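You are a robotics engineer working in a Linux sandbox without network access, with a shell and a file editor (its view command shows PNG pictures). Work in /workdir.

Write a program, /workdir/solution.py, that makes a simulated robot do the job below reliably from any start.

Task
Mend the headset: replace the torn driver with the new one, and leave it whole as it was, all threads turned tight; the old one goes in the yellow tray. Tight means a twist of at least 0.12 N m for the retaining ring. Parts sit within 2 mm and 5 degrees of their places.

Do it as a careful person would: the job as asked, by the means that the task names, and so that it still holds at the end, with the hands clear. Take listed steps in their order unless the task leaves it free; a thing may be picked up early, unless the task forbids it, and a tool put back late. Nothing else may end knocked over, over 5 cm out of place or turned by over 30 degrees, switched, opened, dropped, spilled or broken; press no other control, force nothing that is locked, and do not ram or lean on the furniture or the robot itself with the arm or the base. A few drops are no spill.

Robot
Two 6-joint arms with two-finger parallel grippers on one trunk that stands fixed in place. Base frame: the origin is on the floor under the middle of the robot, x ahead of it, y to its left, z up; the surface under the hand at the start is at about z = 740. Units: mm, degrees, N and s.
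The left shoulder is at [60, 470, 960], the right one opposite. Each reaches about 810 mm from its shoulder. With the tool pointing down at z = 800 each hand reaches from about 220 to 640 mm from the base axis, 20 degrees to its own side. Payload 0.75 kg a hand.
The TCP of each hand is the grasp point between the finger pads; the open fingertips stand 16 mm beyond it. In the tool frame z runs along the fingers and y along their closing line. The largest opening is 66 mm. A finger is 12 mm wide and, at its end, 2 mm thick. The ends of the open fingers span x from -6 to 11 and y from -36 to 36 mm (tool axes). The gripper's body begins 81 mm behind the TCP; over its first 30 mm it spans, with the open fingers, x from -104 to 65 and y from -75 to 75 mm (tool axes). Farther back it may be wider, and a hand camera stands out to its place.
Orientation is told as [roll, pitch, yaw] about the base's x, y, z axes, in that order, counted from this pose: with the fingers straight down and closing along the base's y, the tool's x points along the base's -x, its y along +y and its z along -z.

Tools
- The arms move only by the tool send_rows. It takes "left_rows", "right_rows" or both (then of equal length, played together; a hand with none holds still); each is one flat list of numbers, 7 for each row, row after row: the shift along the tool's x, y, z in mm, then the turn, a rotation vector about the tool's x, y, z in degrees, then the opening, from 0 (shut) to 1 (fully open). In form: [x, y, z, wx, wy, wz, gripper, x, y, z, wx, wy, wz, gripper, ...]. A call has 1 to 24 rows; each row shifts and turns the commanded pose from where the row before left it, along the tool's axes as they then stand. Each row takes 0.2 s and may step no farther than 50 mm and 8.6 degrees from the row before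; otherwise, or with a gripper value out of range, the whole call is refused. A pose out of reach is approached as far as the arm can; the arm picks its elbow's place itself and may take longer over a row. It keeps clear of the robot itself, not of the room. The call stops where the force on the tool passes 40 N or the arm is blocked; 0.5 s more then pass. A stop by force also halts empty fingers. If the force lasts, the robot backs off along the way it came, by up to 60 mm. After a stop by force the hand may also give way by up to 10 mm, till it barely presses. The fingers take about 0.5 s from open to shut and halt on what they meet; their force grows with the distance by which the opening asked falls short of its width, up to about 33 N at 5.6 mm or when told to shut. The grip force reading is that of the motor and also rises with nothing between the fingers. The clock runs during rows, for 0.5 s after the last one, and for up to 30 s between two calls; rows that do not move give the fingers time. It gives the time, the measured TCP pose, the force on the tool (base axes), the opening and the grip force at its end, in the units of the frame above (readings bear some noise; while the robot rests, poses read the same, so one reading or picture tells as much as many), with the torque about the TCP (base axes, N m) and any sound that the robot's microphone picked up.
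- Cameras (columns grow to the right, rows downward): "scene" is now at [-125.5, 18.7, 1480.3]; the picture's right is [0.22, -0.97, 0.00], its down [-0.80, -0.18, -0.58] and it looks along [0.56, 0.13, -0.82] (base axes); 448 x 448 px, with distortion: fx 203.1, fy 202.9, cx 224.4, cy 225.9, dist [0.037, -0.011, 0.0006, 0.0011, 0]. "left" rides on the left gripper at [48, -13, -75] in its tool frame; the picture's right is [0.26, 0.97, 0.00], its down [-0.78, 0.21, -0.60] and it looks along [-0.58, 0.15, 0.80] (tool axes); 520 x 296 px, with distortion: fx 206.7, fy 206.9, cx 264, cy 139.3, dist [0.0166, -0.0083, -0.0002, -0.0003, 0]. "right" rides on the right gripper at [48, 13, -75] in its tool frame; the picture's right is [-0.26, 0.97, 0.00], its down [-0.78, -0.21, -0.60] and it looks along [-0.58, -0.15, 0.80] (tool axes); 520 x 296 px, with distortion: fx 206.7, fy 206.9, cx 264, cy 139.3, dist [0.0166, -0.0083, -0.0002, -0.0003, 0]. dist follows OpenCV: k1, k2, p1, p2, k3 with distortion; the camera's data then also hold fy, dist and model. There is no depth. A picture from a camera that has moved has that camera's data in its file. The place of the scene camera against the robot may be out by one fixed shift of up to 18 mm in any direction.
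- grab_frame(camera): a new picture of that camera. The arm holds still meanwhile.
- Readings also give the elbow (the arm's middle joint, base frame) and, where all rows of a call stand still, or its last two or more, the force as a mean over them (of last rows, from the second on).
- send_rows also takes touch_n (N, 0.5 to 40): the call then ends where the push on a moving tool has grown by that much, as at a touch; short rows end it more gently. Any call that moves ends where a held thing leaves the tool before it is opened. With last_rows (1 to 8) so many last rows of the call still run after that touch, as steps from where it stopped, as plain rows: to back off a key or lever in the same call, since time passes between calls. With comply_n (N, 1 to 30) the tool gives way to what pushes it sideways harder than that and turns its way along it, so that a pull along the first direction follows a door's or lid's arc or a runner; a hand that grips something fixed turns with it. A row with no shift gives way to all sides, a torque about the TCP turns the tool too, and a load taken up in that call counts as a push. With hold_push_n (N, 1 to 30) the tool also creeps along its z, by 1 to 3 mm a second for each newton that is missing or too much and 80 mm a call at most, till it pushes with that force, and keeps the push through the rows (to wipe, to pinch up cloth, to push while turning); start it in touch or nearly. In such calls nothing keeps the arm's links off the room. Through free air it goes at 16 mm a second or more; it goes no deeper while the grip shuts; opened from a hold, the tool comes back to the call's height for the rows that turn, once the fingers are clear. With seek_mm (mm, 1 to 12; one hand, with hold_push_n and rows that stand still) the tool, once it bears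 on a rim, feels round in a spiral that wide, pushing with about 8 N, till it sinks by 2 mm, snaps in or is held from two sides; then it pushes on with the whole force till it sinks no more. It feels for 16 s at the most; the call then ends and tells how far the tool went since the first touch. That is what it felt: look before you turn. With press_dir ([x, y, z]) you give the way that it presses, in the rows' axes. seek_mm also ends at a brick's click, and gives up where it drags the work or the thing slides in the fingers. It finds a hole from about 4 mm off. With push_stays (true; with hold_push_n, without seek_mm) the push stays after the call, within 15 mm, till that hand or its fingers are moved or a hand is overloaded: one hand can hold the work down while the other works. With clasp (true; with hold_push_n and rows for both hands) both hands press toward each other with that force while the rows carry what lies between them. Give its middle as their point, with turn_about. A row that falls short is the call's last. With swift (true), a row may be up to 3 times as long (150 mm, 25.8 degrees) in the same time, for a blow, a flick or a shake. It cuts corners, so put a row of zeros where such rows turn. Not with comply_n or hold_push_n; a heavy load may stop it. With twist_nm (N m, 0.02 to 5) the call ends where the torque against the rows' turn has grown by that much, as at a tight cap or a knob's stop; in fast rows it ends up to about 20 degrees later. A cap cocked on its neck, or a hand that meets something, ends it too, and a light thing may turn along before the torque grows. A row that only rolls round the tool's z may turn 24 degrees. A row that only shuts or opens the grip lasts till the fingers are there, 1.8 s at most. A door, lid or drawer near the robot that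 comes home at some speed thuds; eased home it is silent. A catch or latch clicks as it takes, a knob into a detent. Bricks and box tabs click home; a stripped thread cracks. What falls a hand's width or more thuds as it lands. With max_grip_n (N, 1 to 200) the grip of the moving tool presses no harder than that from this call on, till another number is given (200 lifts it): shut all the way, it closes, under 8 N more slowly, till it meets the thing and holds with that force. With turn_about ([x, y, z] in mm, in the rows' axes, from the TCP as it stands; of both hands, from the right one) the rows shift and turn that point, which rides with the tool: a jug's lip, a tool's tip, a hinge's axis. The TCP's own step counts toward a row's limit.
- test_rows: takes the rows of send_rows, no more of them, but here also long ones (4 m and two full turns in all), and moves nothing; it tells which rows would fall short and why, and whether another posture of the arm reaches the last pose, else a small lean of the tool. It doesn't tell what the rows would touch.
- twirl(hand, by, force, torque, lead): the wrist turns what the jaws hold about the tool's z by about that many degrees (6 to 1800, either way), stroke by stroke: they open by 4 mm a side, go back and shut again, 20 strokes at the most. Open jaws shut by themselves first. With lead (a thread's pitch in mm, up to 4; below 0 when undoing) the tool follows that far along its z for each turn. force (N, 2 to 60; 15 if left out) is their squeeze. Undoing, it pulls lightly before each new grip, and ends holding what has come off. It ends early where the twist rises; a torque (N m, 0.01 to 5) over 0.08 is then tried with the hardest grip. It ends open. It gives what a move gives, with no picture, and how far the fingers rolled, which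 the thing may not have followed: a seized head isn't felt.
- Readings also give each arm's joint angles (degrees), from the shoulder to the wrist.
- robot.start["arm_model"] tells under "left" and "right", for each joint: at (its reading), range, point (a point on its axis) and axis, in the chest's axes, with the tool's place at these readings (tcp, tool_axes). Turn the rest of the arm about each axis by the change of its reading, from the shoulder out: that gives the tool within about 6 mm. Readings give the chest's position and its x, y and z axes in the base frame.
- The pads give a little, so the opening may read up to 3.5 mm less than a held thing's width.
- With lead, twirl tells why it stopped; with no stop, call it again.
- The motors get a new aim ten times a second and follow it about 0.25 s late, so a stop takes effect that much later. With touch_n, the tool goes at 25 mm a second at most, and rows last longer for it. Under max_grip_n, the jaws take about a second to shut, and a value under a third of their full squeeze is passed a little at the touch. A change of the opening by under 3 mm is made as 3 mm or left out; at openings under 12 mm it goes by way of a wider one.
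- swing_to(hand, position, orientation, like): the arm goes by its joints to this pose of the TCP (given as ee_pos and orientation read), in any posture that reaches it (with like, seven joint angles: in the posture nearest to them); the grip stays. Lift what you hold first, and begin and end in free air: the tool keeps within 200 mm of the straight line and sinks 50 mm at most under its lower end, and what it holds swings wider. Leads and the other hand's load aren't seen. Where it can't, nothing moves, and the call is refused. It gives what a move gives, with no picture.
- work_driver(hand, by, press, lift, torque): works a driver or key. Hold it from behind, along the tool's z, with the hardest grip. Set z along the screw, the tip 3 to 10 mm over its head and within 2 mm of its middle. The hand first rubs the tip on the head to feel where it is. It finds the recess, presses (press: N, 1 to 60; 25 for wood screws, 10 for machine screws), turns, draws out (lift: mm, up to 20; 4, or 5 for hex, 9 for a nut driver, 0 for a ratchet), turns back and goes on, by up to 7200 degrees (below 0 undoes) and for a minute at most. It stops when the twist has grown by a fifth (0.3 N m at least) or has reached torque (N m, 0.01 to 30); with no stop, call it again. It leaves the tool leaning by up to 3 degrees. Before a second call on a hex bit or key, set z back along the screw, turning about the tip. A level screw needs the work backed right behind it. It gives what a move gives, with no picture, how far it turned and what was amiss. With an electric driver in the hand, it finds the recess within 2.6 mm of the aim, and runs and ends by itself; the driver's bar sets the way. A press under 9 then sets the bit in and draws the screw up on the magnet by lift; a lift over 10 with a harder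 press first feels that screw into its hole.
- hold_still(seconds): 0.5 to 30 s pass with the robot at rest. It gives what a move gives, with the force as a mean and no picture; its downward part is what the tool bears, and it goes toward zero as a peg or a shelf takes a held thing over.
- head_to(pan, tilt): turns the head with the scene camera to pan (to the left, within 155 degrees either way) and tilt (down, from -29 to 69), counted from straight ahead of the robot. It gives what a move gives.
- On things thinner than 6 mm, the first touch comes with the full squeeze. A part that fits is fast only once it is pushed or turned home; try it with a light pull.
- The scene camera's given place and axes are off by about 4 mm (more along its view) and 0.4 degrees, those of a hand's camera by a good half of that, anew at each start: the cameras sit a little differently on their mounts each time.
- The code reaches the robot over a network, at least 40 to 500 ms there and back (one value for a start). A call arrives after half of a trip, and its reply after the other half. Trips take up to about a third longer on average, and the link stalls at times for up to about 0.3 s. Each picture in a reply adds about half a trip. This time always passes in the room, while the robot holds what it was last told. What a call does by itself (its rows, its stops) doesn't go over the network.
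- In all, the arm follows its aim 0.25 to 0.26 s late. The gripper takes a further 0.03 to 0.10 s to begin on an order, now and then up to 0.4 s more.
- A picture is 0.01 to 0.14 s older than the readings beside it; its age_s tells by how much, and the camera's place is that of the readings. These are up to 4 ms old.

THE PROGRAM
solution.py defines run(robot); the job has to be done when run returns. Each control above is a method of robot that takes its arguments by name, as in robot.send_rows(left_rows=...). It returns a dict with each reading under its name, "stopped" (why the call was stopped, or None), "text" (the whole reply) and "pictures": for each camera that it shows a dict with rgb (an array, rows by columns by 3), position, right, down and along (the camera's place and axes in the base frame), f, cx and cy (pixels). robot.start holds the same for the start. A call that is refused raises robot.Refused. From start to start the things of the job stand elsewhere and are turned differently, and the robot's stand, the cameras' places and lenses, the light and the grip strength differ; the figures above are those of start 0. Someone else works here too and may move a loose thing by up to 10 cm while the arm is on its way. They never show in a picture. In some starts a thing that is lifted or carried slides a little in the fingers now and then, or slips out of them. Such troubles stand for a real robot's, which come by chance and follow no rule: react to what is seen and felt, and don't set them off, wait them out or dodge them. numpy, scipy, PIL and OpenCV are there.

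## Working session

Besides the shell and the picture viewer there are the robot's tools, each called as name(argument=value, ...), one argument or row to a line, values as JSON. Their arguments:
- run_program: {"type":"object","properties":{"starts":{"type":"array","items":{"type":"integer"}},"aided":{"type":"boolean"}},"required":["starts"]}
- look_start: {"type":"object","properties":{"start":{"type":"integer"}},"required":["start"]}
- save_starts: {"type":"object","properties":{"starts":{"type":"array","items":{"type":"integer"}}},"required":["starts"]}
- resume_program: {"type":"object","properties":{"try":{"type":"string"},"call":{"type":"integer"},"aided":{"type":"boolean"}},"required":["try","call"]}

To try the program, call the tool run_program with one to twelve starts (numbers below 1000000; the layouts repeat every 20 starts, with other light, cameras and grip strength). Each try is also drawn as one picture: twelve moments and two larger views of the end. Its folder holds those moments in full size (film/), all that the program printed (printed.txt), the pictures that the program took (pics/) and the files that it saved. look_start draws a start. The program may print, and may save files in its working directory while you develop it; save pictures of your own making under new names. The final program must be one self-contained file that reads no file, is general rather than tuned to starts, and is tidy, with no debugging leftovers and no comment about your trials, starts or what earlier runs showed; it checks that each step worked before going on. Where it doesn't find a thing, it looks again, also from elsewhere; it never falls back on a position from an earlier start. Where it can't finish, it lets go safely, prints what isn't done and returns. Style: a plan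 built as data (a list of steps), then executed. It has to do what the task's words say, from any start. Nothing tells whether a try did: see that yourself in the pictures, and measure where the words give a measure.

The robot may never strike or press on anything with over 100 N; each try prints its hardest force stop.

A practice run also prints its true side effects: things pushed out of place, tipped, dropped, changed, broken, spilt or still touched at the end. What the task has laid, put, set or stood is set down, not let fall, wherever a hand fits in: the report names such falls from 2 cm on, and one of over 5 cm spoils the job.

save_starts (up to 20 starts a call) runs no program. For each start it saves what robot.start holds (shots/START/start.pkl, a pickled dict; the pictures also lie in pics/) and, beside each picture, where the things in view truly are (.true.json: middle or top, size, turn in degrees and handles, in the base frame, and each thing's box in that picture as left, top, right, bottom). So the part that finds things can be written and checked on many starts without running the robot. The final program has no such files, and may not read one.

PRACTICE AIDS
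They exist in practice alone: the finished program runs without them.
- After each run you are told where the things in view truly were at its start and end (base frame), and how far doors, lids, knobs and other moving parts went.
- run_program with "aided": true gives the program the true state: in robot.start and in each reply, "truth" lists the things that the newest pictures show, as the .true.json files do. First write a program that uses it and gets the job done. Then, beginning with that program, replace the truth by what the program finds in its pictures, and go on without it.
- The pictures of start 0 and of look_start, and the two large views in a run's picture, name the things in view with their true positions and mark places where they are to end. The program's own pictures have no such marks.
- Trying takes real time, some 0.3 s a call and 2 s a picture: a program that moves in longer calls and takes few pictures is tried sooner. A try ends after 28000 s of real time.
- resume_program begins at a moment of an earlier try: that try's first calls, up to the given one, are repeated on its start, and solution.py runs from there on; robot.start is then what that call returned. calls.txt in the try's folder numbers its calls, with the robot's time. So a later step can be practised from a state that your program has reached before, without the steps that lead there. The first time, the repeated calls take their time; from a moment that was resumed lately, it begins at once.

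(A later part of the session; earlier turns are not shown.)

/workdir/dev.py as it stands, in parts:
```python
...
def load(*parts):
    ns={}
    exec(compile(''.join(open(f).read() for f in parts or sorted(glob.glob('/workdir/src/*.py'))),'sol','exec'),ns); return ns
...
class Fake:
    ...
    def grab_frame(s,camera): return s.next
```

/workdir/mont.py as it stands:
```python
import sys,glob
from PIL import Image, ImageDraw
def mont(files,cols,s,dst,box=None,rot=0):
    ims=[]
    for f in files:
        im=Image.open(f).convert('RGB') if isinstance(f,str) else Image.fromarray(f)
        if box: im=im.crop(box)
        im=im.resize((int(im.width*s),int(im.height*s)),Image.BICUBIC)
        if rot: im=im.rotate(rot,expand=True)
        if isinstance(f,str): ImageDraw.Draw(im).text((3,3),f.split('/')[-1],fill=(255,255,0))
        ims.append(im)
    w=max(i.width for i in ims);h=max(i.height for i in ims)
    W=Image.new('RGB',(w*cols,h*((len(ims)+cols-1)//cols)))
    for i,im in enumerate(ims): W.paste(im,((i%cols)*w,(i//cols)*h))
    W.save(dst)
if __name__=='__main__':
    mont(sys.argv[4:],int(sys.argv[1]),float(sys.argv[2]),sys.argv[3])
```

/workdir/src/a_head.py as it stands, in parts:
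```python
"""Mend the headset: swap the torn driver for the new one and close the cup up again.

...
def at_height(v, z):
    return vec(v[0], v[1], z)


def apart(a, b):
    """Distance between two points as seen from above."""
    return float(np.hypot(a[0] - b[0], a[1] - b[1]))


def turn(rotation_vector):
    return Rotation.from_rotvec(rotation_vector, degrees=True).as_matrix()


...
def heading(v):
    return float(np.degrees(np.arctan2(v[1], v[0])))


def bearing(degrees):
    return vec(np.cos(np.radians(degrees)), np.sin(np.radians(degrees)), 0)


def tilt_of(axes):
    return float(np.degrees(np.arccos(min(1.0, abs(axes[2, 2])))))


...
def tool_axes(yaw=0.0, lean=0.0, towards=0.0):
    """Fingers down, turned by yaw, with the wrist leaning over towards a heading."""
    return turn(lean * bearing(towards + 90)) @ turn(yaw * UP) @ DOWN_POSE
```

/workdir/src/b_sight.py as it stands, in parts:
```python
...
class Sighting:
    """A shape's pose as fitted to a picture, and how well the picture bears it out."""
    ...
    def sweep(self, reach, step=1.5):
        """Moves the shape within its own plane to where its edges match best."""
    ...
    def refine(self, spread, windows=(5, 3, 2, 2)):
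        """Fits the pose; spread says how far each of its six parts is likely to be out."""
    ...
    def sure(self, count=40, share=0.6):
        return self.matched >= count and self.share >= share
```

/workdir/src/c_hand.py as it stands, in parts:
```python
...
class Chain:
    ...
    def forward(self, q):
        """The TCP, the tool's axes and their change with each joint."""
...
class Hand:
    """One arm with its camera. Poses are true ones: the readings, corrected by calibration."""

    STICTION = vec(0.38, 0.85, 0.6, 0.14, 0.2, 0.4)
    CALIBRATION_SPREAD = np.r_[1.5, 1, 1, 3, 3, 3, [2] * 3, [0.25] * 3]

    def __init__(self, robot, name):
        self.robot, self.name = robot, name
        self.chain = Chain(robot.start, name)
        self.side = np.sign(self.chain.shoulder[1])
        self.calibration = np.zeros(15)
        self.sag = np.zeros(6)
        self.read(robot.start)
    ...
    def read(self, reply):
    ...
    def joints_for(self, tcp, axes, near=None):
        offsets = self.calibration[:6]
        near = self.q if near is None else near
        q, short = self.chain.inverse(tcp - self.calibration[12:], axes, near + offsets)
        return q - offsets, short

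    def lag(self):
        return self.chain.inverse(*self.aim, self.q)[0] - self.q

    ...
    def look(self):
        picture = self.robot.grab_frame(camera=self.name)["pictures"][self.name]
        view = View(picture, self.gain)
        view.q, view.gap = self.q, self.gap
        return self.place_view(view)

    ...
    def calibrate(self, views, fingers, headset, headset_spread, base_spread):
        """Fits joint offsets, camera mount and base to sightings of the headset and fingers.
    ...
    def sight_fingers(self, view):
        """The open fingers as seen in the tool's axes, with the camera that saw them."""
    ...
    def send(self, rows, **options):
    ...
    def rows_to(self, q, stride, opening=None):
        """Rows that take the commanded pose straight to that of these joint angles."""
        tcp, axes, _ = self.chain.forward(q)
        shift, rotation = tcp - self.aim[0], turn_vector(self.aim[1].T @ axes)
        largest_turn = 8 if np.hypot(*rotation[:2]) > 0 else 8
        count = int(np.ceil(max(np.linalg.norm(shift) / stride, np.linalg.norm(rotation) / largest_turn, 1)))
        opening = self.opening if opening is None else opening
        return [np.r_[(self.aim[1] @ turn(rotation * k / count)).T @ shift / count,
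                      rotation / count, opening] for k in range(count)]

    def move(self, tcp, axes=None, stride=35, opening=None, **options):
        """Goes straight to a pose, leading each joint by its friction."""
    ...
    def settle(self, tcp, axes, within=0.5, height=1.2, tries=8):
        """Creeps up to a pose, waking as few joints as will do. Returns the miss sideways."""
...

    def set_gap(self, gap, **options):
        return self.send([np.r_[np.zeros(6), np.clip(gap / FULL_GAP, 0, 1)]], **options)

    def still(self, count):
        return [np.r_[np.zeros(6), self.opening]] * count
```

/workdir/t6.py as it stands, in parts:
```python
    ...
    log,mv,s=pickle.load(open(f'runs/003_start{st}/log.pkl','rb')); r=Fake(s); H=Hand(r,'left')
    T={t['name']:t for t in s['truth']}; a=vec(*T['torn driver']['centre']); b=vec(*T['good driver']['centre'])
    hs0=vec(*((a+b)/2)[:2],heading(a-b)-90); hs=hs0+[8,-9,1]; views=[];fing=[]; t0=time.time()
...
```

```bash
cd /workdir; python3 - <<'E'
import re
s=open('src/c_hand.py').read()
s=s.replace("""        largest_turn = 8 if np.hypot(*rotation[:2]) > 0 else 8
        count = int(np.ceil(max(np.linalg.norm(shift) / stride, np.linalg.norm(rotation) / largest_turn, 1)))
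""","""        count = int(np.ceil(max(np.linalg.norm(shift) / stride, np.linalg.norm(rotation) / 8, 1)))
""")
open('src/c_hand.py','w').write(s)
E
mkdir -p exp; cat > exp/rec.py <<'E'

# ---- development harness
import pickle, time, traceback
np.set_printoptions(precision=2,suppress=True,linewidth=220)
LOG=[]; NOTES=[]
class Rec:
    def __init__(s,r): s._r=r; s.start=r.start; s.Refused=r.Refused; s.last=r.start; s.truth=r.start.get('truth')
    def __getattr__(s,n):
        f=getattr(s._r,n)
        def call(**k):
            o=f(**k); LOG.append((n,k,o))
            if 'truth' in o and o.get('pictures'): s.truth=o['truth']
            if 't' in o and 'left_ee_pos' in o: s.last=o
            if o.get('stopped'): print('  STOP',len(LOG),o['stopped'][:200])
            return o
        return call
def note(tag,**k): NOTES.append((tag,len(LOG),k))
def extra(o): return [l[:260] for l in o['text'].split('\n') if not l.startswith(('t:','left_','right_','chest','head pan','left joints','right joints','stops so far'))]
def rep(H,tag=''):
    o=H.robot.last
    if o is not H.reply: H.read(dict(o,stopped=None))
    note(tag,hand=H.name,aim=H.aim,q=H.q,lag=H.lag(),F=H.force,T=o[H.name+'_torque'],cal=H.calibration,tcp=H.tcp,axes=H.axes)
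    print(len(LOG),tag,H.name[0],'p',H.tcp.round(1),'tilt %.1f'%tilt_of(H.axes),'lag',H.lag(),'F',H.force,'T',o[H.name+'_torque'],'gap',H.gap,extra(o) or '')
def things(truth,name,near=None):
    c=[t for t in truth if t['name']==name and 'centre' in t]
    if near is not None: c.sort(key=lambda t:apart(t['centre'],near))
    return c
def snap(H,tag,show=()):
    v=H.look(); note('snap '+tag,hand=H.name,q=H.q,gap=H.gap,cal=H.calibration,gain=H.gain)
    if show: print('    ',len(LOG),tag,[(t['name'][:6],t['centre'],t['yaw'],t['tilt']) for t in H.robot.truth or [] if 'centre' in t and any(n in t['name'] for n in show)])
    return v
def run(robot):
    r=Rec(robot)
    try: main(r)
    except Exception: traceback.print_exc(file=__import__('sys').stdout)
    pickle.dump((robot.start,LOG,NOTES),open('log.pkl','wb'))
E
cat > exp/e7.py <<'E'
def calib(H,hs,poses,first):
    views,fing=[],[]
    for n,(p,R) in enumerate(poses(hs)):
        p,R=poses(hs)[n]
        H.move(p,R,opening=1); v=snap(H,'cal')
        f=H.sight_fingers(v)
        if f[0].sure(): fing.append(f)
        si=Sighting(v,headset_shape,at_height(hs,RING_TOP),turn(hs[2]*UP)).sweep(40 if n==0 else 12).refine([10]*3+[4]*3,(10,6,4,3,2,2))
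        if si.sure(): views.append((si,(v.place,v.axes)))
        hs=H.calibrate(views,fing,hs,[30,30,5] if first else [.01]*3,[3,3,3] if first else [8,8,5])
        print('cal',H.name,si.matched,round(si.share,2),f[0].matched,H.calibration,hs,H.q.round(0))
    return hs
def cup(hs,side): return at_height(hs,0)+side*62*bearing(hs[2]+90)
def main(r):
    L,R=Hand(r,'left'),Hand(r,'right'); D=tool_axes()
    a=vec(*things(r.truth,'torn driver')[0]['centre']); b=vec(*things(r.truth,'good driver')[0]['centre'])
    hs=vec(*((a+b)/2)[:2],heading(a-b)-90); print('true',hs)
    R.move(vec(300,-300,950),D)
    hs=calib(L,hs,lambda h:[(at_height(cup(h,1),900)+[-40,-20,0],D)]+[(at_height(cup(h,1),835),tool_axes(y)) for y in (0,-70,70)],True)
    # stiffness on the table
    p=vec(260,280,0); L.move(at_height(p,860),D); L.set_gap(0)
    for T in (D,tool_axes(0,25,60)):
        tip=at_height(p,TABLE)-T[:,2]*TIP
        L.move(tip+[0,0,25],T); L.settle(tip+[0,0,6],T,1,2); rep(L,'over')
        def shift(d,tag):
            L.send([np.r_[L.aim[1].T@vec(*d),0,0,0,0]]+L.still(3)); rep(L,tag)
        for k in range(5): shift((0,0,-6),'press')
        for d in ((8,0,0),(-16,0,0),(8,8,0),(0,-16,0),(0,8,0)): shift(d,'press')
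        L.move(tip+[0,0,40],T); rep(L,'up')
    L.send(L.still(3),hold_push_n=8); rep(L,'holdpush')
    tgt=vec(300,300,900)
    L.read(r.swing_to(hand='left',position=tgt.tolist(),orientation=[0,0,0])); L.aim=(tgt,DOWN_POSE); rep(L,'swing'); print(L.reading[0],r.last['t'])
    L.send([[0,0,10,0,0,0,0]]); rep(L,'down');L.send([[0,0,-20,0,0,0,0]]); rep(L,'up');L.send([[20,20,0,0,0,0,1]]); rep(L,'xy');L.send([[-20,-20,0,0,0,0,1]]); rep(L,'-xy')
    def rp(h):
        c=cup(h,-1)
        return [(at_height(c,880)+[-20,-10,0],tool_axes(0,15,-120)),(at_height(c,835),tool_axes(0,10,-120)),(at_height(c,835),tool_axes(80,15,-140)),(at_height(c,835),tool_axes(-70,25,-60))]
    calib(R,hs,rp,False)
    for lean in (25,30):
        for tw in (-90,-70,-50,-30):
            T=tool_axes(0,lean,tw); q,sh=R.joints_for(at_height(cup(hs,-1),805)+[0,39,0],T); print(lean,tw,q.round(0),round(sh,1))
    r.grab_frame(camera='scene')
E
cat src/*.py exp/rec.py exp/e7.py > solution.py
```

```text
(no output)
```

run_program(
  starts=[3],
  aided=true,
)

```text
start 3: the program ran to its end; ended at 66 s after 52 calls; force stops 4, the hardest at 62 N; side effects: none; picture: runs/007_start3/film.png
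truly, at the start (base frame, mm): studio headset middle [413.0, 36.0, 753.0], turned -94.0 degrees; new driver middle [424.0, 265.0, 754.0], turned -78.0 degrees; good driver middle [342.0, -21.0, 767.0], turned -94.0 degrees; retaining ring middle [350.0, 102.0, 771.0], turned -94.0 degrees; ear pad middle [350.0, 102.0, 777.0], turned -94.0 degrees; retaining ring middle [342.0, -21.0, 771.0], turned -94.0 degrees; ear pad middle [342.0, -21.0, 777.0], turned -94.0 degrees; torn driver middle [350.0, 102.0, 767.0], turned -94.0 degrees; scrap top [392.0, -200.0, 744.0], turned -97.0 degrees; yellow tray middle [392.0, -200.0, 754.0], turned -97.0 degrees; blue spares tray middle [424.0, 265.0, 745.0], turned -78.0 degrees; headset leaflet middle [734.0, 50.0, 873.0], turned -77.0 degrees
truly, at the end (base frame, mm): studio headset middle [413.0, 36.0, 753.0], turned -94.0 degrees; new driver middle [424.0, 265.0, 754.0], turned -78.0 degrees; good driver middle [342.0, -21.0, 767.0], turned -94.0 degrees; retaining ring middle [350.0, 102.0, 771.0], turned -94.0 degrees; ear pad middle [350.0, 102.0, 777.0], turned -94.0 degrees; retaining ring middle [342.0, -21.0, 771.0], turned -94.0 degrees; ear pad middle [342.0, -21.0, 777.0], turned -94.0 degrees; torn driver middle [350.0, 102.0, 767.0], turned -94.0 degrees; scrap top [392.0, -200.0, 744.0], turned -97.0 degrees; yellow tray middle [392.0, -200.0, 754.0], turned -97.0 degrees; blue spares tray middle [424.0, 265.0, 745.0], turned -78.0 degrees; headset leaflet middle [734.0, 50.0, 873.0], turned -77.0 degrees
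8.2  23.3] T [0.07, -0.1, 0.06] gap 0.0 
33 press l p [263.3 287.5 755.8] tilt 27.2 lag [ 1.07  0.92  0.56  0.55 -0.65 -0.9 ] F [ 3.6  5.1 13.9] T [0.01, 0.14, -0.06] gap 0.0 
34 press l p [263.5 287.9 755.9] tilt 27.3 lag [-1.06  1.03  0.14 -0.52 -0.42 -0.64] F [-4.9 -5.3  8.2] T [-0.01, -0.14, 0.17] gap 0.0 
35 press l p [263.4 287.  755.9] tilt 27.3 lag [ 1.88  1.49 -1.06  0.75 -0.86  0.04] F [-7.7 16.8 26.7] T [0.13, -0.02, -0.02] gap 0.4 
36 press l p [263.5 287.2 755.8] tilt 27.3 lag [ 0.37  1.2  -0.33  0.35 -0.73 -0.56] F [-4.   7.4 22.6] T [0.18, 0.04, 0.06] gap 0.0 
37 up l p [264.7 285.5 795.5] tilt 24.6 lag [ 0.23 -0.66 -0.58 -0.15  0.61  0.3 ] F [-0.9  0.3 -4. ] T [-0.01, -0.13, -0.01] gap 0.0 
38 holdpush l p [264.7 280.4 792.2] tilt 24.6 lag [-0.74 -1.36 -0.59 -1.71  1.88  1.09] F [-1.9  2.2  3.3] T [0.03, 0.11, 0.01] gap 0.0 
39 swing l p [305.1 312.9 889. ] tilt 3.3 lag [ 0.44 -1.09 -0.95 -0.28  0.13  0.51] F [ 0.5  0.3 -5.6] T [-0.08, -0.08, -0.1] gap 0.0 
[295.2 305.1 890.4] 50.8
40 down l p [309.  308.6 887.5] tilt 3.4 lag [ 0.17 -0.24  0.   -0.15 -0.29  0.16] F [1.  0.5 2.5] T [0.05, 0.12, -0.02] gap 0.0 
41 up l p [304.5 312.9 898.1] tilt 3.5 lag [ 0.26 -1.06 -1.16 -0.19  0.26  0.28] F [ 1.4  0.  -4.5] T [-0.13, -0.06, -0.02] gap 0.0 
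42 xy l p [287.7 328.3 904.5] tilt 3.5 lag [-0.21 -0.69 -0.23 -0.05 -0.02 -0.18] F [ 3.9 -4.8  0.1] T [0.12, 0.05, 0.08] gap 65.9 
43 -xy l p [306.1 313.3 903.2] tilt 3.6 lag [ 0.41 -0.   -1.24  0.01  0.38  0.41] F [-4.   4.4 -1.2] T [-0.06, -0.11, -0.06] gap 65.9 
cal right 194 1.0 62 [-1.15  0.01 -0.51  4.69 -1.21  0.76  1.08  1.97  0.76 -0.01  0.06 -0.07  9.23  5.43  0.31] [358.44  51.39  -3.38] [58. 30. 84.  1. 52. 58.]
cal right 179 0.97 68 [-1.38 -0.01 -0.09  4.79 -1.68  0.37  1.11  2.02  0.76  0.02  0.04 -0.06  7.66  6.95  2.  ] [358.44  51.39  -3.38] [59. 39. 78. -4. 56. 56.]
cal right 193 0.85 48 [-1.2  -0.05  0.07  4.79 -1.85  0.46  1.14  2.07  0.81  0.05  0.03 -0.05  9.28  6.25  2.35] [358.44  51.39  -3.38] [ 61.  36.  82. -12.  50. -17.]
cal right 132 1.0 68 [-1.46 -0.13 -0.13  4.75 -1.64  0.22  1.11  2.05  0.8   0.04  0.04 -0.05  6.59  7.07  0.6 ] [358.44  51.39  -3.38] [ 50.  42.  76.  23.  60. 104.]
25 -90 [56. 42. 80. 18. 41. 39.] 0.0
25 -70 [54. 46. 73. 23. 53. 37.] 0.0
25 -50 [53. 51. 62. 23. 66. 40.] 0.0
25 -30 [53. 59. 47. 20. 81. 45.] 0.0
30 -90 [55. 41. 85. 27. 36. 30.] 0.0
30 -70 [52. 45. 76. 30. 50. 30.] 0.0
30 -50 [51. 51. 63. 28. 66. 35.] 0.0
30 -30 [51. 60. 45. 25. 83. 43.] 0.0
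```

```bash
cd /workdir; head -42 runs/007_start3/printed.txt | cut -c1-260
```

```text
true [346.    40.5   -3.72]
cal left 185 0.98 60 [ 0.3   0.13  0.03 -3.82 -0.74 -0.19 -3.42  0.15  2.66  0.   -0.04 -0.02 -0.08 -0.1  -0.23] [353.75  50.74  -3.37] [57. 26. 86.  0. 70. 57.]
cal left 150 1.0 66 [ 0.02  0.04  0.12 -3.96 -0.9  -0.84 -3.42  0.23  2.7   0.04 -0.04  0.01 -0.03 -0.01 -0.71] [356.34  51.83  -3.81] [50. 32. 89.  4. 61. 50.]
cal left 210 0.97 51 [ 0.05  0.03  0.16 -4.22 -1.33 -0.37 -3.7  -0.05  2.61 -0.12  0.18 -0.06 -0.02  0.01 -0.69] [358.05  51.13  -3.45] [ 50.  31.  88.   4.  61. -19.]
cal left 123 1.0 68 [ 0.02  0.    0.2  -4.23 -1.37 -0.34 -3.72 -0.08  2.63 -0.14  0.19 -0.07 -0.   -0.   -0.77] [358.44  51.39  -3.38] [ 50.  32.  88.   5.  62. 120.]
13 over l p [260.5 279.4 761.5] tilt 0.2 lag [ 0.48  0.33  1.12 -0.28 -0.72  0.91] F [ 2.  -0.8  1.3] T [0.04, 0.09, -0.07] gap 0.0 
14 press l p [260.3 279.3 756.2] tilt 0.1 lag [ 0.5   0.56  0.98 -0.28 -0.67  0.83] F [2.4 0.8 9.1] T [0.11, 0.19, -0.06] gap 0.0 
15 press l p [260.5 279.3 756.1] tilt 0.1 lag [ 0.52  1.81  0.96 -0.09 -1.89  0.64] F [-2.5  6.2 36.3] T [0.28, 0.52, -0.02] gap 0.0 
  STOP 16 stopped in row 2 (left hand): the force on the tool passed its limit at 62 N (the readings are from after the stop); the commanded pose is now the measured one
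16 press l p [261.  277.4 756.1] tilt 0.2 lag [0. 0. 0. 0. 0. 0.] F [0.2 0.5 0. ] T [-0.05, -0.06, -0.03] gap 0.0 ['stopped in row 2 (left hand): the force on the tool passed its limit at 62 N (the readings are from after the stop); the commanded pose is now t
17 press l p [260.9 277.7 756. ] tilt 0.1 lag [-0.    1.23 -0.05  0.36 -1.25 -0.37] F [-4.5  3.9 25.4] T [0.16, 0.33, -0.07] gap 0.0 
  STOP 18 stopped in row 3 (left hand): the force on the tool passed its limit at 50 N (the readings are from after the stop); the commanded pose is now the measured one
18 press l p [260.8 277.7 756. ] tilt 0.2 lag [0. 0. 0. 0. 0. 0.] F [-2.5  0.4  2.7] T [-0.11, -0.03, -0.05] gap 0.0 ['stopped in row 3 (left hand): the force on the tool passed its limit at 50 N (the readings are from after the stop); the commanded pose is no
19 press l p [265.5 278.5 756.2] tilt 0.1 lag [-0.4   0.31 -0.57  0.1   0.21 -0.57] F [-5.1  2.4  2.1] T [-0.08, -0.06, 0.12] gap 0.0 
20 press l p [259.  276.8 756.1] tilt 0.9 lag [ 0.66 -0.21  0.48  0.52  0.51 -0.3 ] F [ 7.3 -2.1  0.6] T [0.06, 0.05, -0.13] gap 0.0 
21 press l p [259.  280.7 756.1] tilt 0.6 lag [-0.99 -0.05  0.15 -0.06  0.34 -0.64] F [ 1.1 -6.1 -1.3] T [-0.1, -0.09, 0.12] gap 0.0 
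22 press l p [258.3 271.3 756.2] tilt 0.2 lag [-0.17  0.32 -0.6   0.1   0.22 -0.35] F [-3.1  4.6  2.8] T [-0.1, -0.07, -0.03] gap 0.0 
23 press l p [259.1 271.9 756. ] tilt 0.4 lag [-1.14 -0.19  0.41  0.14  0.03 -1.07] F [ 2.1 -5.7 -0.3] T [0.01, 0.08, 0.06] gap 0.0 
24 up l p [257.2 280.7 796.9] tilt 0.2 lag [-0.73 -0.43  0.12  0.01  0.3  -0.65] F [ 3.3 -4.1 -4.3] T [-0.04, -0.04, 0.05] gap 0.0 
26 over l p [262.6 286.4 760.2] tilt 25.0 lag [-0.32  0.51 -0.46  0.05 -0.32 -0.5 ] F [-4.3  0.7  3.5] T [-0.02, 0.12, 0.02] gap 0.0 
27 press l p [263.2 286.6 756.3] tilt 25.2 lag [-0.08  0.84 -0.37  0.49 -0.75 -0.66] F [-5.1  4.9 15.3] T [0.13, -0.02, 0.05] gap 0.0 
  STOP 28 stopped in row 3 (left hand): the force on the tool passed its limit at 44 N (the readings are from after the stop); the commanded pose is now the measured one
28 press l p [263.2 286.9 756.3] tilt 25.9 lag [0. 0. 0. 0. 0. 0.] F [0.2 1.6 3.9] T [0.05, -0.11, 0.05] gap 0.0 ['stopped in row 3 (left hand): the force on the tool passed its limit at 44 N (the readings are from after the stop); the commanded pose is now th
29 press l p [263.5 286.8 756. ] tilt 26.4 lag [ 0.31  1.1  -0.07  0.81 -0.95 -0.63] F [-5.1  8.2 24.1] T [0.22, -0.02, -0.03] gap 0.0 
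  STOP 30 stopped in row 3 (left hand): the force on the tool passed its limit at 48 N (the readings are from after the stop); the commanded pose is now the measured one
30 press l p [263.5 286.9 756.1] tilt 26.9 lag [0. 0. 0. 0. 0. 0.] F [-1.1  2.5  3.9] T [0.07, -0.15, -0.03] gap 0.0 ['stopped in row 3 (left hand): the force on the tool passed its limit at 48 N (the readings are from after the stop); the commanded pose is no
31 press l p [263.6 287.1 756. ] tilt 27.3 lag [ 0.33  1.16 -0.12  0.86 -0.96 -0.66] F [-3.5  8.9 23.8] T [0.16, 0.01, -0.05] gap 0.0 
32 press l p [263.9 287.3 755.6] tilt 27.7 lag [-0.11  1.23 -0.94  0.59 -1.25 -0.28] F [-12.3   8.2  23.3] T [0.07, -0.1, 0.06] gap 0.0 
33 press l p [263.3 287.5 755.8] tilt 27.2 lag [ 1.07  0.92  0.56  0.55 -0.65 -0.9 ] F [ 3.6  5.1 13.9] T [0.01, 0.14, -0.06] gap 0.0 
34 press l p [263.5 287.9 755.9] tilt 27.3 lag [-1.06  1.03  0.14 -0.52 -0.42 -0.64] F [-4.9 -5.3  8.2] T [-0.01, -0.14, 0.17] gap 0.0 
35 press l p [263.4 287.  755.9] tilt 27.3 lag [ 1.88  1.49 -1.06  0.75 -0.86  0.04] F [-7.7 16.8 26.7] T [0.13, -0.02, -0.02] gap 0.4 
36 press l p [263.5 287.2 755.8] tilt 27.3 lag [ 0.37  1.2  -0.33  0.35 -0.73 -0.56] F [-4.   7.4 22.6] T [0.18, 0.04, 0.06] gap 0.0 
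37 up l p [264.7 285.5 795.5] tilt 24.6 lag [ 0.23 -0.66 -0.58 -0.15  0.61  0.3 ] F [-0.9  0.3 -4. ] T [-0.01, -0.13, -0.01] gap 0.0 
38 holdpush l p [264.7 280.4 792.2] tilt 24.6 lag [-0.74 -1.36 -0.59 -1.71  1.88  1.09] F [-1.9  2.2  3.3] T [0.03, 0.11, 0.01] gap 0.0 
39 swing l p [305.1 312.9 889. ] tilt 3.3 lag [ 0.44 -1.09 -0.95 -0.28  0.13  0.51] F [ 0.5  0.3 -5.6] T [-0.08, -0.08, -0.1] gap 0.0 
[295.2 305.1 890.4] 50.8
40 down l p [309.  308.6 887.5] tilt 3.4 lag [ 0.17 -0.24  0.   -0.15 -0.29  0.16] F [1.  0.5 2.5] T [0.05, 0.12, -0.02] gap 0.0 
41 up l p [304.5 312.9 898.1] tilt 3.5 lag [ 0.26 -1.06 -1.16 -0.19  0.26  0.28] F [ 1.4  0.  -4.5] T [-0.13, -0.06, -0.02] gap 0.0 
42 xy l p [287.7 328.3 904.5] tilt 3.5 lag [-0.21 -0.69 -0.23 -0.05 -0.02 -0.18] F [ 3.9 -4.8  0.1] T [0.12, 0.05, 0.08] gap 65.9 
43 -xy l p [306.1 313.3 903.2] tilt 3.6 lag [ 0.41 -0.   -1.24  0.01  0.38  0.41] F [-4.   4.4 -1.2] T [-0.06, -0.11, -0.06] gap 65.9 
cal right 194 1.0 62 [-1.15  0.01 -0.51  4.69 -1.21  0.76  1.08  1.97  0.76 -0.01  0.06 -0.07  9.23  5.43  0.31] [358.44  51.39  -3.38] [58. 30. 84.  1. 52. 58.]
cal right 179 0.97 68 [-1.38 -0.01 -0.09  4.79 -1.68  0.37  1.11  2.02  0.76  0.02  0.04 -0.06  7.66  6.95  2.  ] [358.44  51.39  -3.38] [59. 39. 78. -4. 56. 56.]
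```

```bash
cd /workdir; cat > t7.py <<'E'
from dev import *
s,LOG,N=pickle.load(open('runs/007_start3/log.pkl','rb')); H=Hand(Fake(s),'left')
L=[];Tq=[]
for tag,i,k in N:
    if tag=='press' and abs(k['lag']).max()>0.01:
        tcp,ax,J=H.chain.forward(k['q'])
        tau=np.degrees(J[:3]).T@k['F']/1000+J[3:].T@np.array(k['T'])
        L.append(k['lag']);Tq.append(tau); print(i,k['lag'],-tau)
L=np.array(L);Tq=-np.array(Tq)
for j in range(6):
    a=np.polyfit(L[:,j],Tq[:,j],1); print(j,a,'Nm/deg  ->',a[0]*57.3,'Nm/rad resid',np.std(Tq[:,j]-np.polyval(a,L[:,j])),'lag sd',L[:,j].std())
print(LOG[37][2]['text'][-900:]); print(LOG[38][2]['text'][-500:])
E
python3 t7.py
```

```text
14 [ 0.5   0.56  0.98 -0.28 -0.67  0.83] [0.56 2.52 1.49 0.2  0.01 0.05]
15 [ 0.52  1.81  0.96 -0.09 -1.89  0.64] [ 0.7   8.14  1.13  0.13 -1.92  0.  ]
17 [-0.    1.23 -0.05  0.36 -1.25 -0.37] [-0.19  5.44  0.07 -0.05 -1.65  0.06]
19 [-0.4   0.31 -0.57  0.1   0.21 -0.57] [-0.39 -0.4  -2.15 -0.24 -1.   -0.12]
20 [ 0.66 -0.21  0.48  0.52  0.51 -0.3 ] [0.89 1.45 3.16 0.39 1.3  0.13]
21 [-0.99 -0.05  0.15 -0.06  0.34 -0.64] [-0.84  0.79  2.32 -0.46  1.08 -0.11]
22 [-0.17  0.32 -0.6   0.1   0.22 -0.35] [ 0.23 -0.2  -2.07  0.14 -0.96  0.03]
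23 [-1.14 -0.19  0.41  0.14  0.03 -1.07] [-0.62  0.97  2.48 -0.34  1.   -0.06]
27 [-0.08  0.84 -0.37  0.49 -0.75 -0.66] [ 0.07  2.7  -1.53  0.23 -1.59 -0.06]
29 [ 0.31  1.1  -0.07  0.81 -0.95 -0.63] [ 0.67  4.72 -1.3   0.37 -2.04 -0.01]
31 [ 0.33  1.16 -0.12  0.86 -0.96 -0.66] [ 1.1   4.88 -0.8   0.36 -1.78  0.  ]
32 [-0.11  1.23 -0.94  0.59 -1.25 -0.28] [-0.62  3.31 -4.32  0.73 -3.26 -0.02]
33 [ 1.07  0.92  0.56  0.55 -0.65 -0.9 ] [ 1.68  3.8   1.85 -0.18 -0.24 -0.01]
34 [-1.06  1.03  0.14 -0.52 -0.42 -0.64] [-1.86  1.79 -0.23 -0.62 -1.74 -0.08]
35 [ 1.88  1.49 -1.06  0.75 -0.86  0.04] [ 1.95  4.31 -3.61  1.23 -2.06 -0.  ]
36 [ 0.37  1.2  -0.33  0.35 -0.73 -0.56] [ 0.81  4.54 -0.9   0.18 -1.85 -0.11]
0 [1.15 0.14] Nm/deg  -> 65.74598635302681 Nm/rad resid 0.3732144002803375 lag sd 0.7670789375355892
1 [3.18 0.51] Nm/deg  -> 182.4322824928283 Nm/rad resid 1.1857588544611473 lag sd 0.5888069198446431
2 [ 3.18 -0.19] Nm/deg  -> 181.94259413371034 Nm/rad resid 1.0357606227069769 lag sd 0.590544515452
3 [ 0.77 -0.09] Nm/deg  -> 43.95073658714108 Nm/rad resid 0.33139014679632367 lag sd 0.3873745477608358
4 [ 1.45 -0.22] Nm/deg  -> 83.21448631830016 Nm/rad resid 0.8577205076124726 lag sd 0.6487760616460526
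5 [0.06 0.  ] Nm/deg  -> 3.5124748128364836 Nm/rad resid 0.0595545371921539 lag sd 0.490592341978982
t: 49.1
left_ee_pos: [264.0, 270.8, 797.9]
left_orientation: [-24.4, 13.0, 0.9]
left_wrist_force: [-1.9, 2.2, 3.3]
left_mean force: [-1.33, 1.69, 0.8]
left_torque: [0.03, 0.11, 0.01]
left_finger_gap: 0.0
left_grip_force: 0.1
left_joint angles: [25.5, 13.2, 0.0, 138.2, 47.4, 38.9, -11.1]
left_elbow: [174.0, 415.8, 1239.1]
right_ee_pos: [299.8, -301.6, 951.7]
right_orientation: [0.7, -0.2, 0.0]
right_wrist_force: [0.1, 0.3, -0.7]
right_mean force: [0.21, 0.07, -0.16]
right_torque: [-0.06, 0.0, -0.02]
right_finger_gap: 65.9
right_grip_force: 0.1
right_joint angles: [34.8, -8.6, 0.0, 121.0, 0.5, 67.1, 34.5]
right_elbow: [71.0, -462.1, 1266.0]
left joints allow a turn about the tool's z of: [160.0, -180.0]
chest position: [-0.0, 0.1, 960.1]
chest axes: [[1.0, 0.0, 0.0], [0.0, 1.0, 0.0], [0.0, 0.0, 1.0]]
head pan, tilt: [7.8, 50.9]
stops so far: 4, the hardest at 62 N
3, 57.0, 34.8]
left_elbow: [100.0, 442.1, 1261.7]
right_ee_pos: [299.8, -301.5, 951.7]
right_orientation: [0.7, -0.2, 0.0]
right_wrist_force: [-0.3, -0.3, -0.6]
right_torque: [-0.01, 0.03, 0.0]
right_finger_gap: 65.9
right_grip_force: 0.1
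right_joint angles: [34.8, -8.6, 0.0, 121.0, 0.5, 67.1, 34.5]
right_elbow: [71.0, -462.1, 1266.0]
chest position: [-0.0, 0.1, 960.1]
chest axes: [[1.0, 0.0, 0.0], [0.0, 1.0, 0.0], [0.0, 0.0, 1.0]]
head pan, tilt: [7.8, 50.9]
stops so far: 4, the hardest at 62 N
```

```bash
cd /workdir; python3 - <<'E'
s=open('src/c_hand.py').read()
s=s.replace("""    CALIBRATION_SPREAD =""","""    STIFFNESS = vec(1.3, 3.6, 3.4, 0.75, 1.45, 0.17)
    CALIBRATION_SPREAD =""")
s=s.replace("""    def set_gap(self""","""    def push(self, tcp, axes, force, stride=3, **options):
        \"\"\"Bends the soft joints so that the fingertips, held at this pose, exert a force.\"\"\"
        q = self.joints_for(tcp, axes)[0]
        jacobian = self.chain.forward(q)[2]
        moment = np.cross(axes @ vec(TIP_X, 0, TIP), force)
        torque = (np.degrees(jacobian[:3]).T @ force + jacobian[3:].T @ moment) / 1000
        bend = torque / self.STIFFNESS
        lead = bend + self.sag + self.STICTION * np.clip(bend / self.STICTION, -1, 1) * 0.7
        return self.send(self.rows_to(q + lead, stride), **options)

    def set_gap(self""")
open('src/c_hand.py','w').write(s)
E
cat > exp/common.py <<'E'
def calib(H,hs,poses,first):
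    views,fing=[],[]
    for n in range(len(poses(hs))):
        p,R=poses(hs)[n]
        H.move(p,R,opening=1); v=snap(H,'cal')
        f=H.sight_fingers(v)
        if f[0].sure(): fing.append(f)
        si=Sighting(v,headset_shape,at_height(hs,RING_TOP),turn(hs[2]*UP)).sweep(40 if n==0 else 12).refine([10]*3+[4]*3,(10,6,4,3,2,2))
        if si.sure(): views.append((si,(v.place,v.axes)))
        hs=H.calibrate(views,fing,hs,[30,30,5] if first else [.01]*3,[3,3,3] if first else [8,8,5])
    print('cal',H.name,[(s.matched,round(s.share,2)) for s,_ in views],H.calibration,hs)
    return hs
def cup(hs,side): return at_height(hs,0)+side*62*bearing(hs[2]+90)
def resight(H,hs,show=()):
    v=snap(H,'resight',show); si=Sighting(v,headset_shape,at_height(hs,RING_TOP),turn(hs[2]*UP)).sweep(20).refine([5,5,1,.5,.5,4],(6,4,3,2,2))
    new=vec(*si.centre[:2],heading(si.axes[:,0])); print('resight',si.matched,round(si.share,2),new-hs); return new
def begin(r):
    L,R=Hand(r,'left'),Hand(r,'right'); D=tool_axes()
    a=vec(*things(r.truth,'torn driver')[0]['centre']); b=vec(*things(r.truth,'good driver')[0]['centre'])
    hs=vec(*((a+b)/2)[:2],heading(a-b)-90); print('true',hs)
    R.move(vec(300,-300,950),D)
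    hs=calib(L,hs,lambda h:[(at_height(cup(h,1),900)+[-40,-20,0],D)]+[(at_height(cup(h,1),835),tool_axes(y)) for y in (0,-70,70)],True)
    L.move(at_height(cup(hs,1),880)+[0,170,0],D)
    def rp(h):
        c=cup(h,-1)
        return [(at_height(c,880)+[-20,-10,0],tool_axes(0,20,-120)),(at_height(c,835),tool_axes(80,25,-140)),(at_height(c,835),tool_axes(-50,25,-100)),(at_height(c,835),tool_axes(20,28,-70))]
    calib(R,hs,rp,False)
    return L,R,hs
def hold(R,hs,off,force):
    T=tool_axes(hs[2]+20,28,hs[2]-70); tip=at_height(cup(hs,-1)+off*bearing(hs[2]+90),PAD_TOP)
    p=tip-T@vec(TIP_X,0,TIP)+[0,0,1]
    R.move(p+[0,0,25],T,opening=0); R.move(p+[0,0,8],T,10); R.settle(p+[0,0,3],T,1,2); rep(R,'pre')
    for f in (3,force/2,force): R.push(p,T,vec(0,0,-f)); rep(R,'push%d'%f)
    return p,T
E
cat > exp/e8.py <<'E'
def main(r):
    L,R,hs=begin(r); A=('ear pad','headset')
    hold(R,hs,39,22); snap(R,'held',A)
    T=tool_axes(hs[2]); L.move(at_height(cup(hs,1),840)+30*bearing(hs[2]+90),T); hs=resight(L,hs,A)
    T=tool_axes(hs[2]); p=at_height(cup(hs,1)+39*bearing(hs[2]+90),PAD_TOP-9.5)-T@vec(TIP_X,0,TIP)
    L.move(p+[0,0,22],T,opening=34/66); L.settle(p+[0,0,14],T,.7,2); L.move(p+[0,0,2],T,5); L.settle(p,T,.8,1); rep(L,'at')
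    L.set_gap(0); rep(L,'shut'); snap(L,'shut',A); p=L.tcp
    for f in (3,6,9,12,15,18,22,26):
        L.push(p,T,vec(0,0,f)); L.send(L.still(3)); rep(L,'pull%d'%f); rep(R); snap(L,'pull',A)
        if L.tcp[2]>p[2]+12: break
    r.grab_frame(camera='scene')
E
cat src/*.py exp/rec.py exp/common.py exp/e8.py > solution.py
```

```text
(no output)
```

run_program(
  starts=[3],
  aided=true,
)

```text
start 3: the program ran to its end; ended at 59 s after 55 calls; force stops 0; side effects: hp pad left is still touched; hp pad right is still touched; picture: runs/008_start3/film.png
truly, at the start (base frame, mm): studio headset middle [413.0, 36.0, 753.0], turned -94.0 degrees; new driver middle [424.0, 265.0, 754.0], turned -78.0 degrees; good driver middle [342.0, -21.0, 767.0], turned -94.0 degrees; retaining ring middle [350.0, 102.0, 771.0], turned -94.0 degrees; ear pad middle [350.0, 102.0, 777.0], turned -94.0 degrees; retaining ring middle [342.0, -21.0, 771.0], turned -94.0 degrees; ear pad middle [342.0, -21.0, 777.0], turned -94.0 degrees; torn driver middle [350.0, 102.0, 767.0], turned -94.0 degrees; scrap top [392.0, -200.0, 744.0], turned -97.0 degrees; yellow tray middle [392.0, -200.0, 754.0], turned -97.0 degrees; blue spares tray middle [424.0, 265.0, 745.0], turned -78.0 degrees; headset leaflet middle [734.0, 50.0, 873.0], turned -77.0 degrees
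truly, at the end (base frame, mm): studio headset middle [413.0, 36.0, 753.0], turned -94.0 degrees; new driver middle [424.0, 265.0, 754.0], turned -78.0 degrees; good driver middle [342.0, -21.0, 767.0], turned -94.0 degrees; retaining ring middle [351.0, 102.0, 771.0], turned -94.0 degrees; ear pad middle [353.0, 99.0, 791.0], turned -94.0 degrees; retaining ring middle [342.0, -21.0, 771.0], turned -94.0 degrees; ear pad middle [342.0, -21.0, 777.0], turned -94.0 degrees; torn driver middle [351.0, 102.0, 767.0], turned -94.0 degrees; scrap top [392.0, -200.0, 744.0], turned -97.0 degrees; blue spares tray middle [424.0, 265.0, 745.0], turned -78.0 degrees; yellow tray middle [392.0, -200.0, 754.0], turned -97.0 degrees; headset leaflet middle [734.0, 50.0, 873.0], turned -77.0 degrees
, 0.11, -0.11] gap 0.0 
     39 pull [('studio', [413.0, 36.0, 753.0], -94.0, 0), ('ear pa', [351.0, 102.0, 780.0], -94.0, 0), ('ear pa', [342.0, -21.0, 777.0], -94.0, 0), ('headse', [734.0, 50.0, 873.0], -77.0, 0)]
41 pull9 l p [370.7 149.  802.2] tilt 0.5 lag [ 0.09 -1.39 -0.26 -0.14 -0.5  -0.18] F [ 0.1  1.7 -7.4] T [0.02, -0.06, 0.02] gap 18.9 
41  r p [362.8  20.6 804.7] tilt 27.8 lag [ 0.09  3.87  2.61 -1.95 -0.32 -0.1 ] F [-1.9 -3.3 31.3] T [0.25, 0.12, -0.13] gap 0.0 
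     42 pull [('studio', [413.0, 36.0, 753.0], -94.0, 0), ('ear pa', [353.0, 99.0, 784.0], -94.0, 1), ('ear pa', [342.0, -21.0, 777.0], -94.0, 0), ('headse', [734.0, 50.0, 873.0], -77.0, 0)]
44 pull12 l p [370.5 148.6 803.4] tilt 0.6 lag [ 0.01 -1.61 -0.45  0.01 -0.57 -0.23] F [ 3.7 -3.2 -6. ] T [0.32, 0.29, 0.0] gap 18.9 
44  r p [362.9  20.6 804.7] tilt 27.8 lag [ 0.1   3.86  2.63 -1.94 -0.33 -0.1 ] F [-1.1 -3.1 30.8] T [0.28, 0.15, -0.12] gap 0.0 
     45 pull [('studio', [413.0, 36.0, 753.0], -94.0, 0), ('ear pa', [353.0, 99.0, 785.0], -94.0, 1), ('ear pa', [342.0, -21.0, 777.0], -94.0, 0), ('headse', [734.0, 50.0, 873.0], -77.0, 0)]
47 pull15 l p [371.2 149.2 805.2] tilt 0.5 lag [ 0.11 -1.78 -0.58  0.07 -0.82 -0.06] F [ 0.2  1.9 -8.2] T [0.06, 0.0, -0.03] gap 18.9 
47  r p [362.9  20.5 804.7] tilt 27.8 lag [ 0.1   3.87  2.6  -1.95 -0.32 -0.08] F [-1.6 -3.9 31.9] T [0.28, 0.13, -0.18] gap 0.0 
     48 pull [('studio', [413.0, 36.0, 753.0], -94.0, 0), ('ear pa', [353.0, 99.0, 786.0], -94.0, 1), ('ear pa', [342.0, -21.0, 777.0], -94.0, 0), ('headse', [734.0, 50.0, 873.0], -77.0, 0)]
50 pull18 l p [371.3 149.1 807.2] tilt 0.6 lag [ 0.14 -1.91 -0.74  0.04 -1.02  0.2 ] F [-2.3  3.8 -9.4] T [0.1, -0.06, -0.05] gap 18.9 
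50  r p [363.   20.5 804.7] tilt 27.8 lag [ 0.11  3.86  2.62 -1.95 -0.34 -0.08] F [-1.9 -2.6 31.9] T [0.25, 0.15, -0.15] gap 0.0 
     51 pull [('studio', [413.0, 36.0, 753.0], -94.0, 0), ('ear pa', [353.0, 99.0, 789.0], -94.0, 1), ('ear pa', [342.0, -21.0, 777.0], -94.0, 0), ('headse', [734.0, 50.0, 873.0], -77.0, 0)]
53 pull22 l p [371.5 148.8 809.3] tilt 0.7 lag [ 0.13 -2.14 -0.98  0.11 -1.12  0.17] F [ -3.1   5.7 -11.1] T [0.04, 0.01, -0.09] gap 18.9 
53  r p [363.1  20.4 804.7] tilt 27.8 lag [ 0.13  3.86  2.62 -1.95 -0.34 -0.06] F [-2.6 -3.  31.8] T [0.27, 0.14, -0.18] gap 0.0 
     54 pull [('studio', [413.0, 36.0, 753.0], -94.0, 0), ('ear pa', [353.0, 99.0, 791.0], -94.0, 1), ('ear pa', [342.0, -21.0, 777.0], -94.0, 0), ('headse', [734.0, 50.0, 873.0], -77.0, 0)]
```

```bash
cd /workdir; head -c 3000 runs/008_start3/printed.txt | cut -c1-260
```

```text
true [346.    40.5   -3.72]
cal left [(184, np.float64(0.97)), (148, np.float64(0.99)), (212, np.float64(0.98)), (124, np.float64(0.99))] [ 0.03  0.09  0.14 -4.38 -1.5   0.25 -3.72 -0.09  2.61 -0.14  0.19 -0.06 -0.01 -0.   -0.44] [359.81  51.12  -2.9 ]
cal right [(187, np.float64(0.99)), (169, np.float64(0.77)), (129, np.float64(0.99)), (147, np.float64(0.95))] [-0.26  0.19 -0.3   4.51 -1.81  1.14  1.08  1.86  0.66 -0.06  0.11 -0.1  17.07  0.5   2.51] [359.81  51.12  -2.9 ]
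20 pre r p [363.2  21.3 808.9] tilt 27.6 lag [-0.41  0.31  0.88  0.36 -0.43 -0.47] F [1.  2.1 2.8] T [-0.13, 0.02, -0.03] gap 0.0 
21 push3 r p [362.5  20.5 804.7] tilt 27.7 lag [ 0.06  0.66  0.73 -0.15 -0.84 -0.37] F [-1.4 -2.5  8. ] T [-0.12, 0.11, 0.02] gap 0.0 
22 push11 r p [362.6  20.4 804.6] tilt 27.8 lag [ 0.06  2.24  1.47 -0.98 -0.34 -0.16] F [-2.8 -4.6 16.7] T [0.21, 0.02, -0.06] gap 0.0 
23 push22 r p [362.7  20.3 804.7] tilt 27.8 lag [ 0.07  3.98  2.39 -1.94 -0.09 -0.14] F [-3.8 -3.4 30.8] T [0.27, 0.18, -0.15] gap 0.0 
     24 held [('studio', [413.0, 36.0, 753.0], -94.0, 0), ('ear pa', [350.0, 102.0, 777.0], -94.0, 0), ('ear pa', [342.0, -21.0, 777.0], -94.0, 0), ('headse', [734.0, 50.0, 873.0], -77.0, 0)]
     26 resight [('studio', [413.0, 36.0, 753.0], -94.0, 0), ('ear pa', [350.0, 102.0, 777.0], -94.0, 0), ('ear pa', [342.0, -21.0, 777.0], -94.0, 0), ('headse', [734.0, 50.0, 873.0], -77.0, 0)]
resight 105 0.87 [ 0.25 -0.07  0.29]
31 at l p [367.9 152.4 795.9] tilt 0.1 lag [-0.29  0.44 -0.47 -0.34 -0.28  0.09] F [-5.6  4.2  0.7] T [0.09, 0.04, 0.02] gap 34.0 
32 shut l p [368.2 151.7 796.3] tilt 0.0 lag [-0.33  0.45 -0.4  -0.34 -0.23  0.05] F [-6.1  4.4  0.3] T [-0.19, -0.02, 0.08] gap 18.9 
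     33 shut [('studio', [413.0, 36.0, 753.0], -94.0, 0), ('ear pa', [350.0, 103.0, 777.0], -94.0, 0), ('ear pa', [342.0, -21.0, 777.0], -94.0, 0), ('headse', [734.0, 50.0, 873.0], -77.0, 0)]
35 pull3 l p [368.6 151.6 797.6] tilt 0.1 lag [ 0.05 -0.56 -0.26 -0.07  0.02 -0.31] F [ 0.3  0.1 -2.6] T [-0.05, 0.03, -0.09] gap 18.9 
35  r p [362.8  20.6 804.7] tilt 27.8 lag [ 0.09  3.87  2.61 -1.95 -0.32 -0.1 ] F [-2.8 -2.1 32.7] T [0.28, 0.08, -0.13] gap 0.0 
     36 pull [('studio', [413.0, 36.0, 753.0], -94.0, 0), ('ear pa', [351.0, 102.0, 779.0], -94.0, 0), ('ear pa', [342.0, -21.0, 777.0], -94.0, 0), ('headse', [734.0, 50.0, 873.0], -77.0, 0)]
38 pull6 l p [368.6 151.5 799.1] tilt 0.1 lag [ 0.06 -1.11 -0.36 -0.05 -0.48 -0.28] F [-2.1  3.6 -4.6] T [0.06, -0.08, -0.03] gap 18.9 
38  r p [362.8  20.6 804.7] tilt 27.8 lag [ 0.09  3.87  2.61 -1.95 -0.32 -0.1 ] F [-1.8 -2.7 31.8] T [0.28, 0.11, -0.11] gap 0.0 
     39 pull [('studio', [413.0, 36.0, 753.0], -94.0, 0), ('ear pa', [351.0, 102.0, 780.0], -94.0, 0), ('ear pa', [342.0, -21.0, 777.0], -94.0, 0), ('headse', [734.0, 50.0, 873.0], -77.0, 0)]
41 pull9 l p [370.7 149.  802.2] tilt 0.5 lag [ 0.09 -1.39 -0.26 -0.14 -0.5  -0.18] F [ 0.1  1.7 -7.4] T [0.02, -0.06, 0.02] gap 18.9 
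41  r p [362.8  20.6 804.7] tilt 27.8 lag [ 0.09  
```

```bash
cd /workdir; ls runs/008_start3/pics | grep png | tr '\n' ' '; ls runs/008_start3/film; python3 - <<'E'
import glob
from PIL import Image
f=sorted(glob.glob('runs/008_start3/pics/*.png')); print(len(f))
for g in sorted(glob.glob('runs/008_start3/film/*')): print(g,Image.open(g).size)
E
```

```text
000_left.png 000_right.png 000_scene.png 003_left.png 005_left.png 008_left.png 010_left.png 014_right.png 017_right.png 019_right.png 022_right.png 029_right.png 031_left.png 039_left.png 043_left.png 046_left.png 050_left.png 053_left.png 056_left.png 060_left.png 063_left.png 064_scene.png 00_0s.png
01_7s.png
02_14s.png
03_20s.png
04_27s.png
05_33s.png
06_38s.png
07_44s.png
08_50s.png
09_55s.png
10_59s.png
11_59s.png
22
runs/008_start3/film/00_0s.png (640, 400)
runs/008_start3/film/01_7s.png (640, 400)
runs/008_start3/film/02_14s.png (640, 400)
runs/008_start3/film/03_20s.png (640, 400)
runs/008_start3/film/04_27s.png (640, 400)
runs/008_start3/film/05_33s.png (640, 400)
runs/008_start3/film/06_38s.png (640, 400)
runs/008_start3/film/07_44s.png (640, 400)
runs/008_start3/film/08_50s.png (640, 400)
runs/008_start3/film/09_55s.png (640, 400)
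runs/008_start3/film/10_59s.png (640, 400)
runs/008_start3/film/11_59s.png (640, 400)
```

```bash
cd /workdir; P=runs/008_start3/pics; python3 mont.py 2 1.0 v/a.png $P/039_left.png $P/063_left.png $P/029_right.png runs/008_start3/film/11_59s.png
```

```text
(no output)
```

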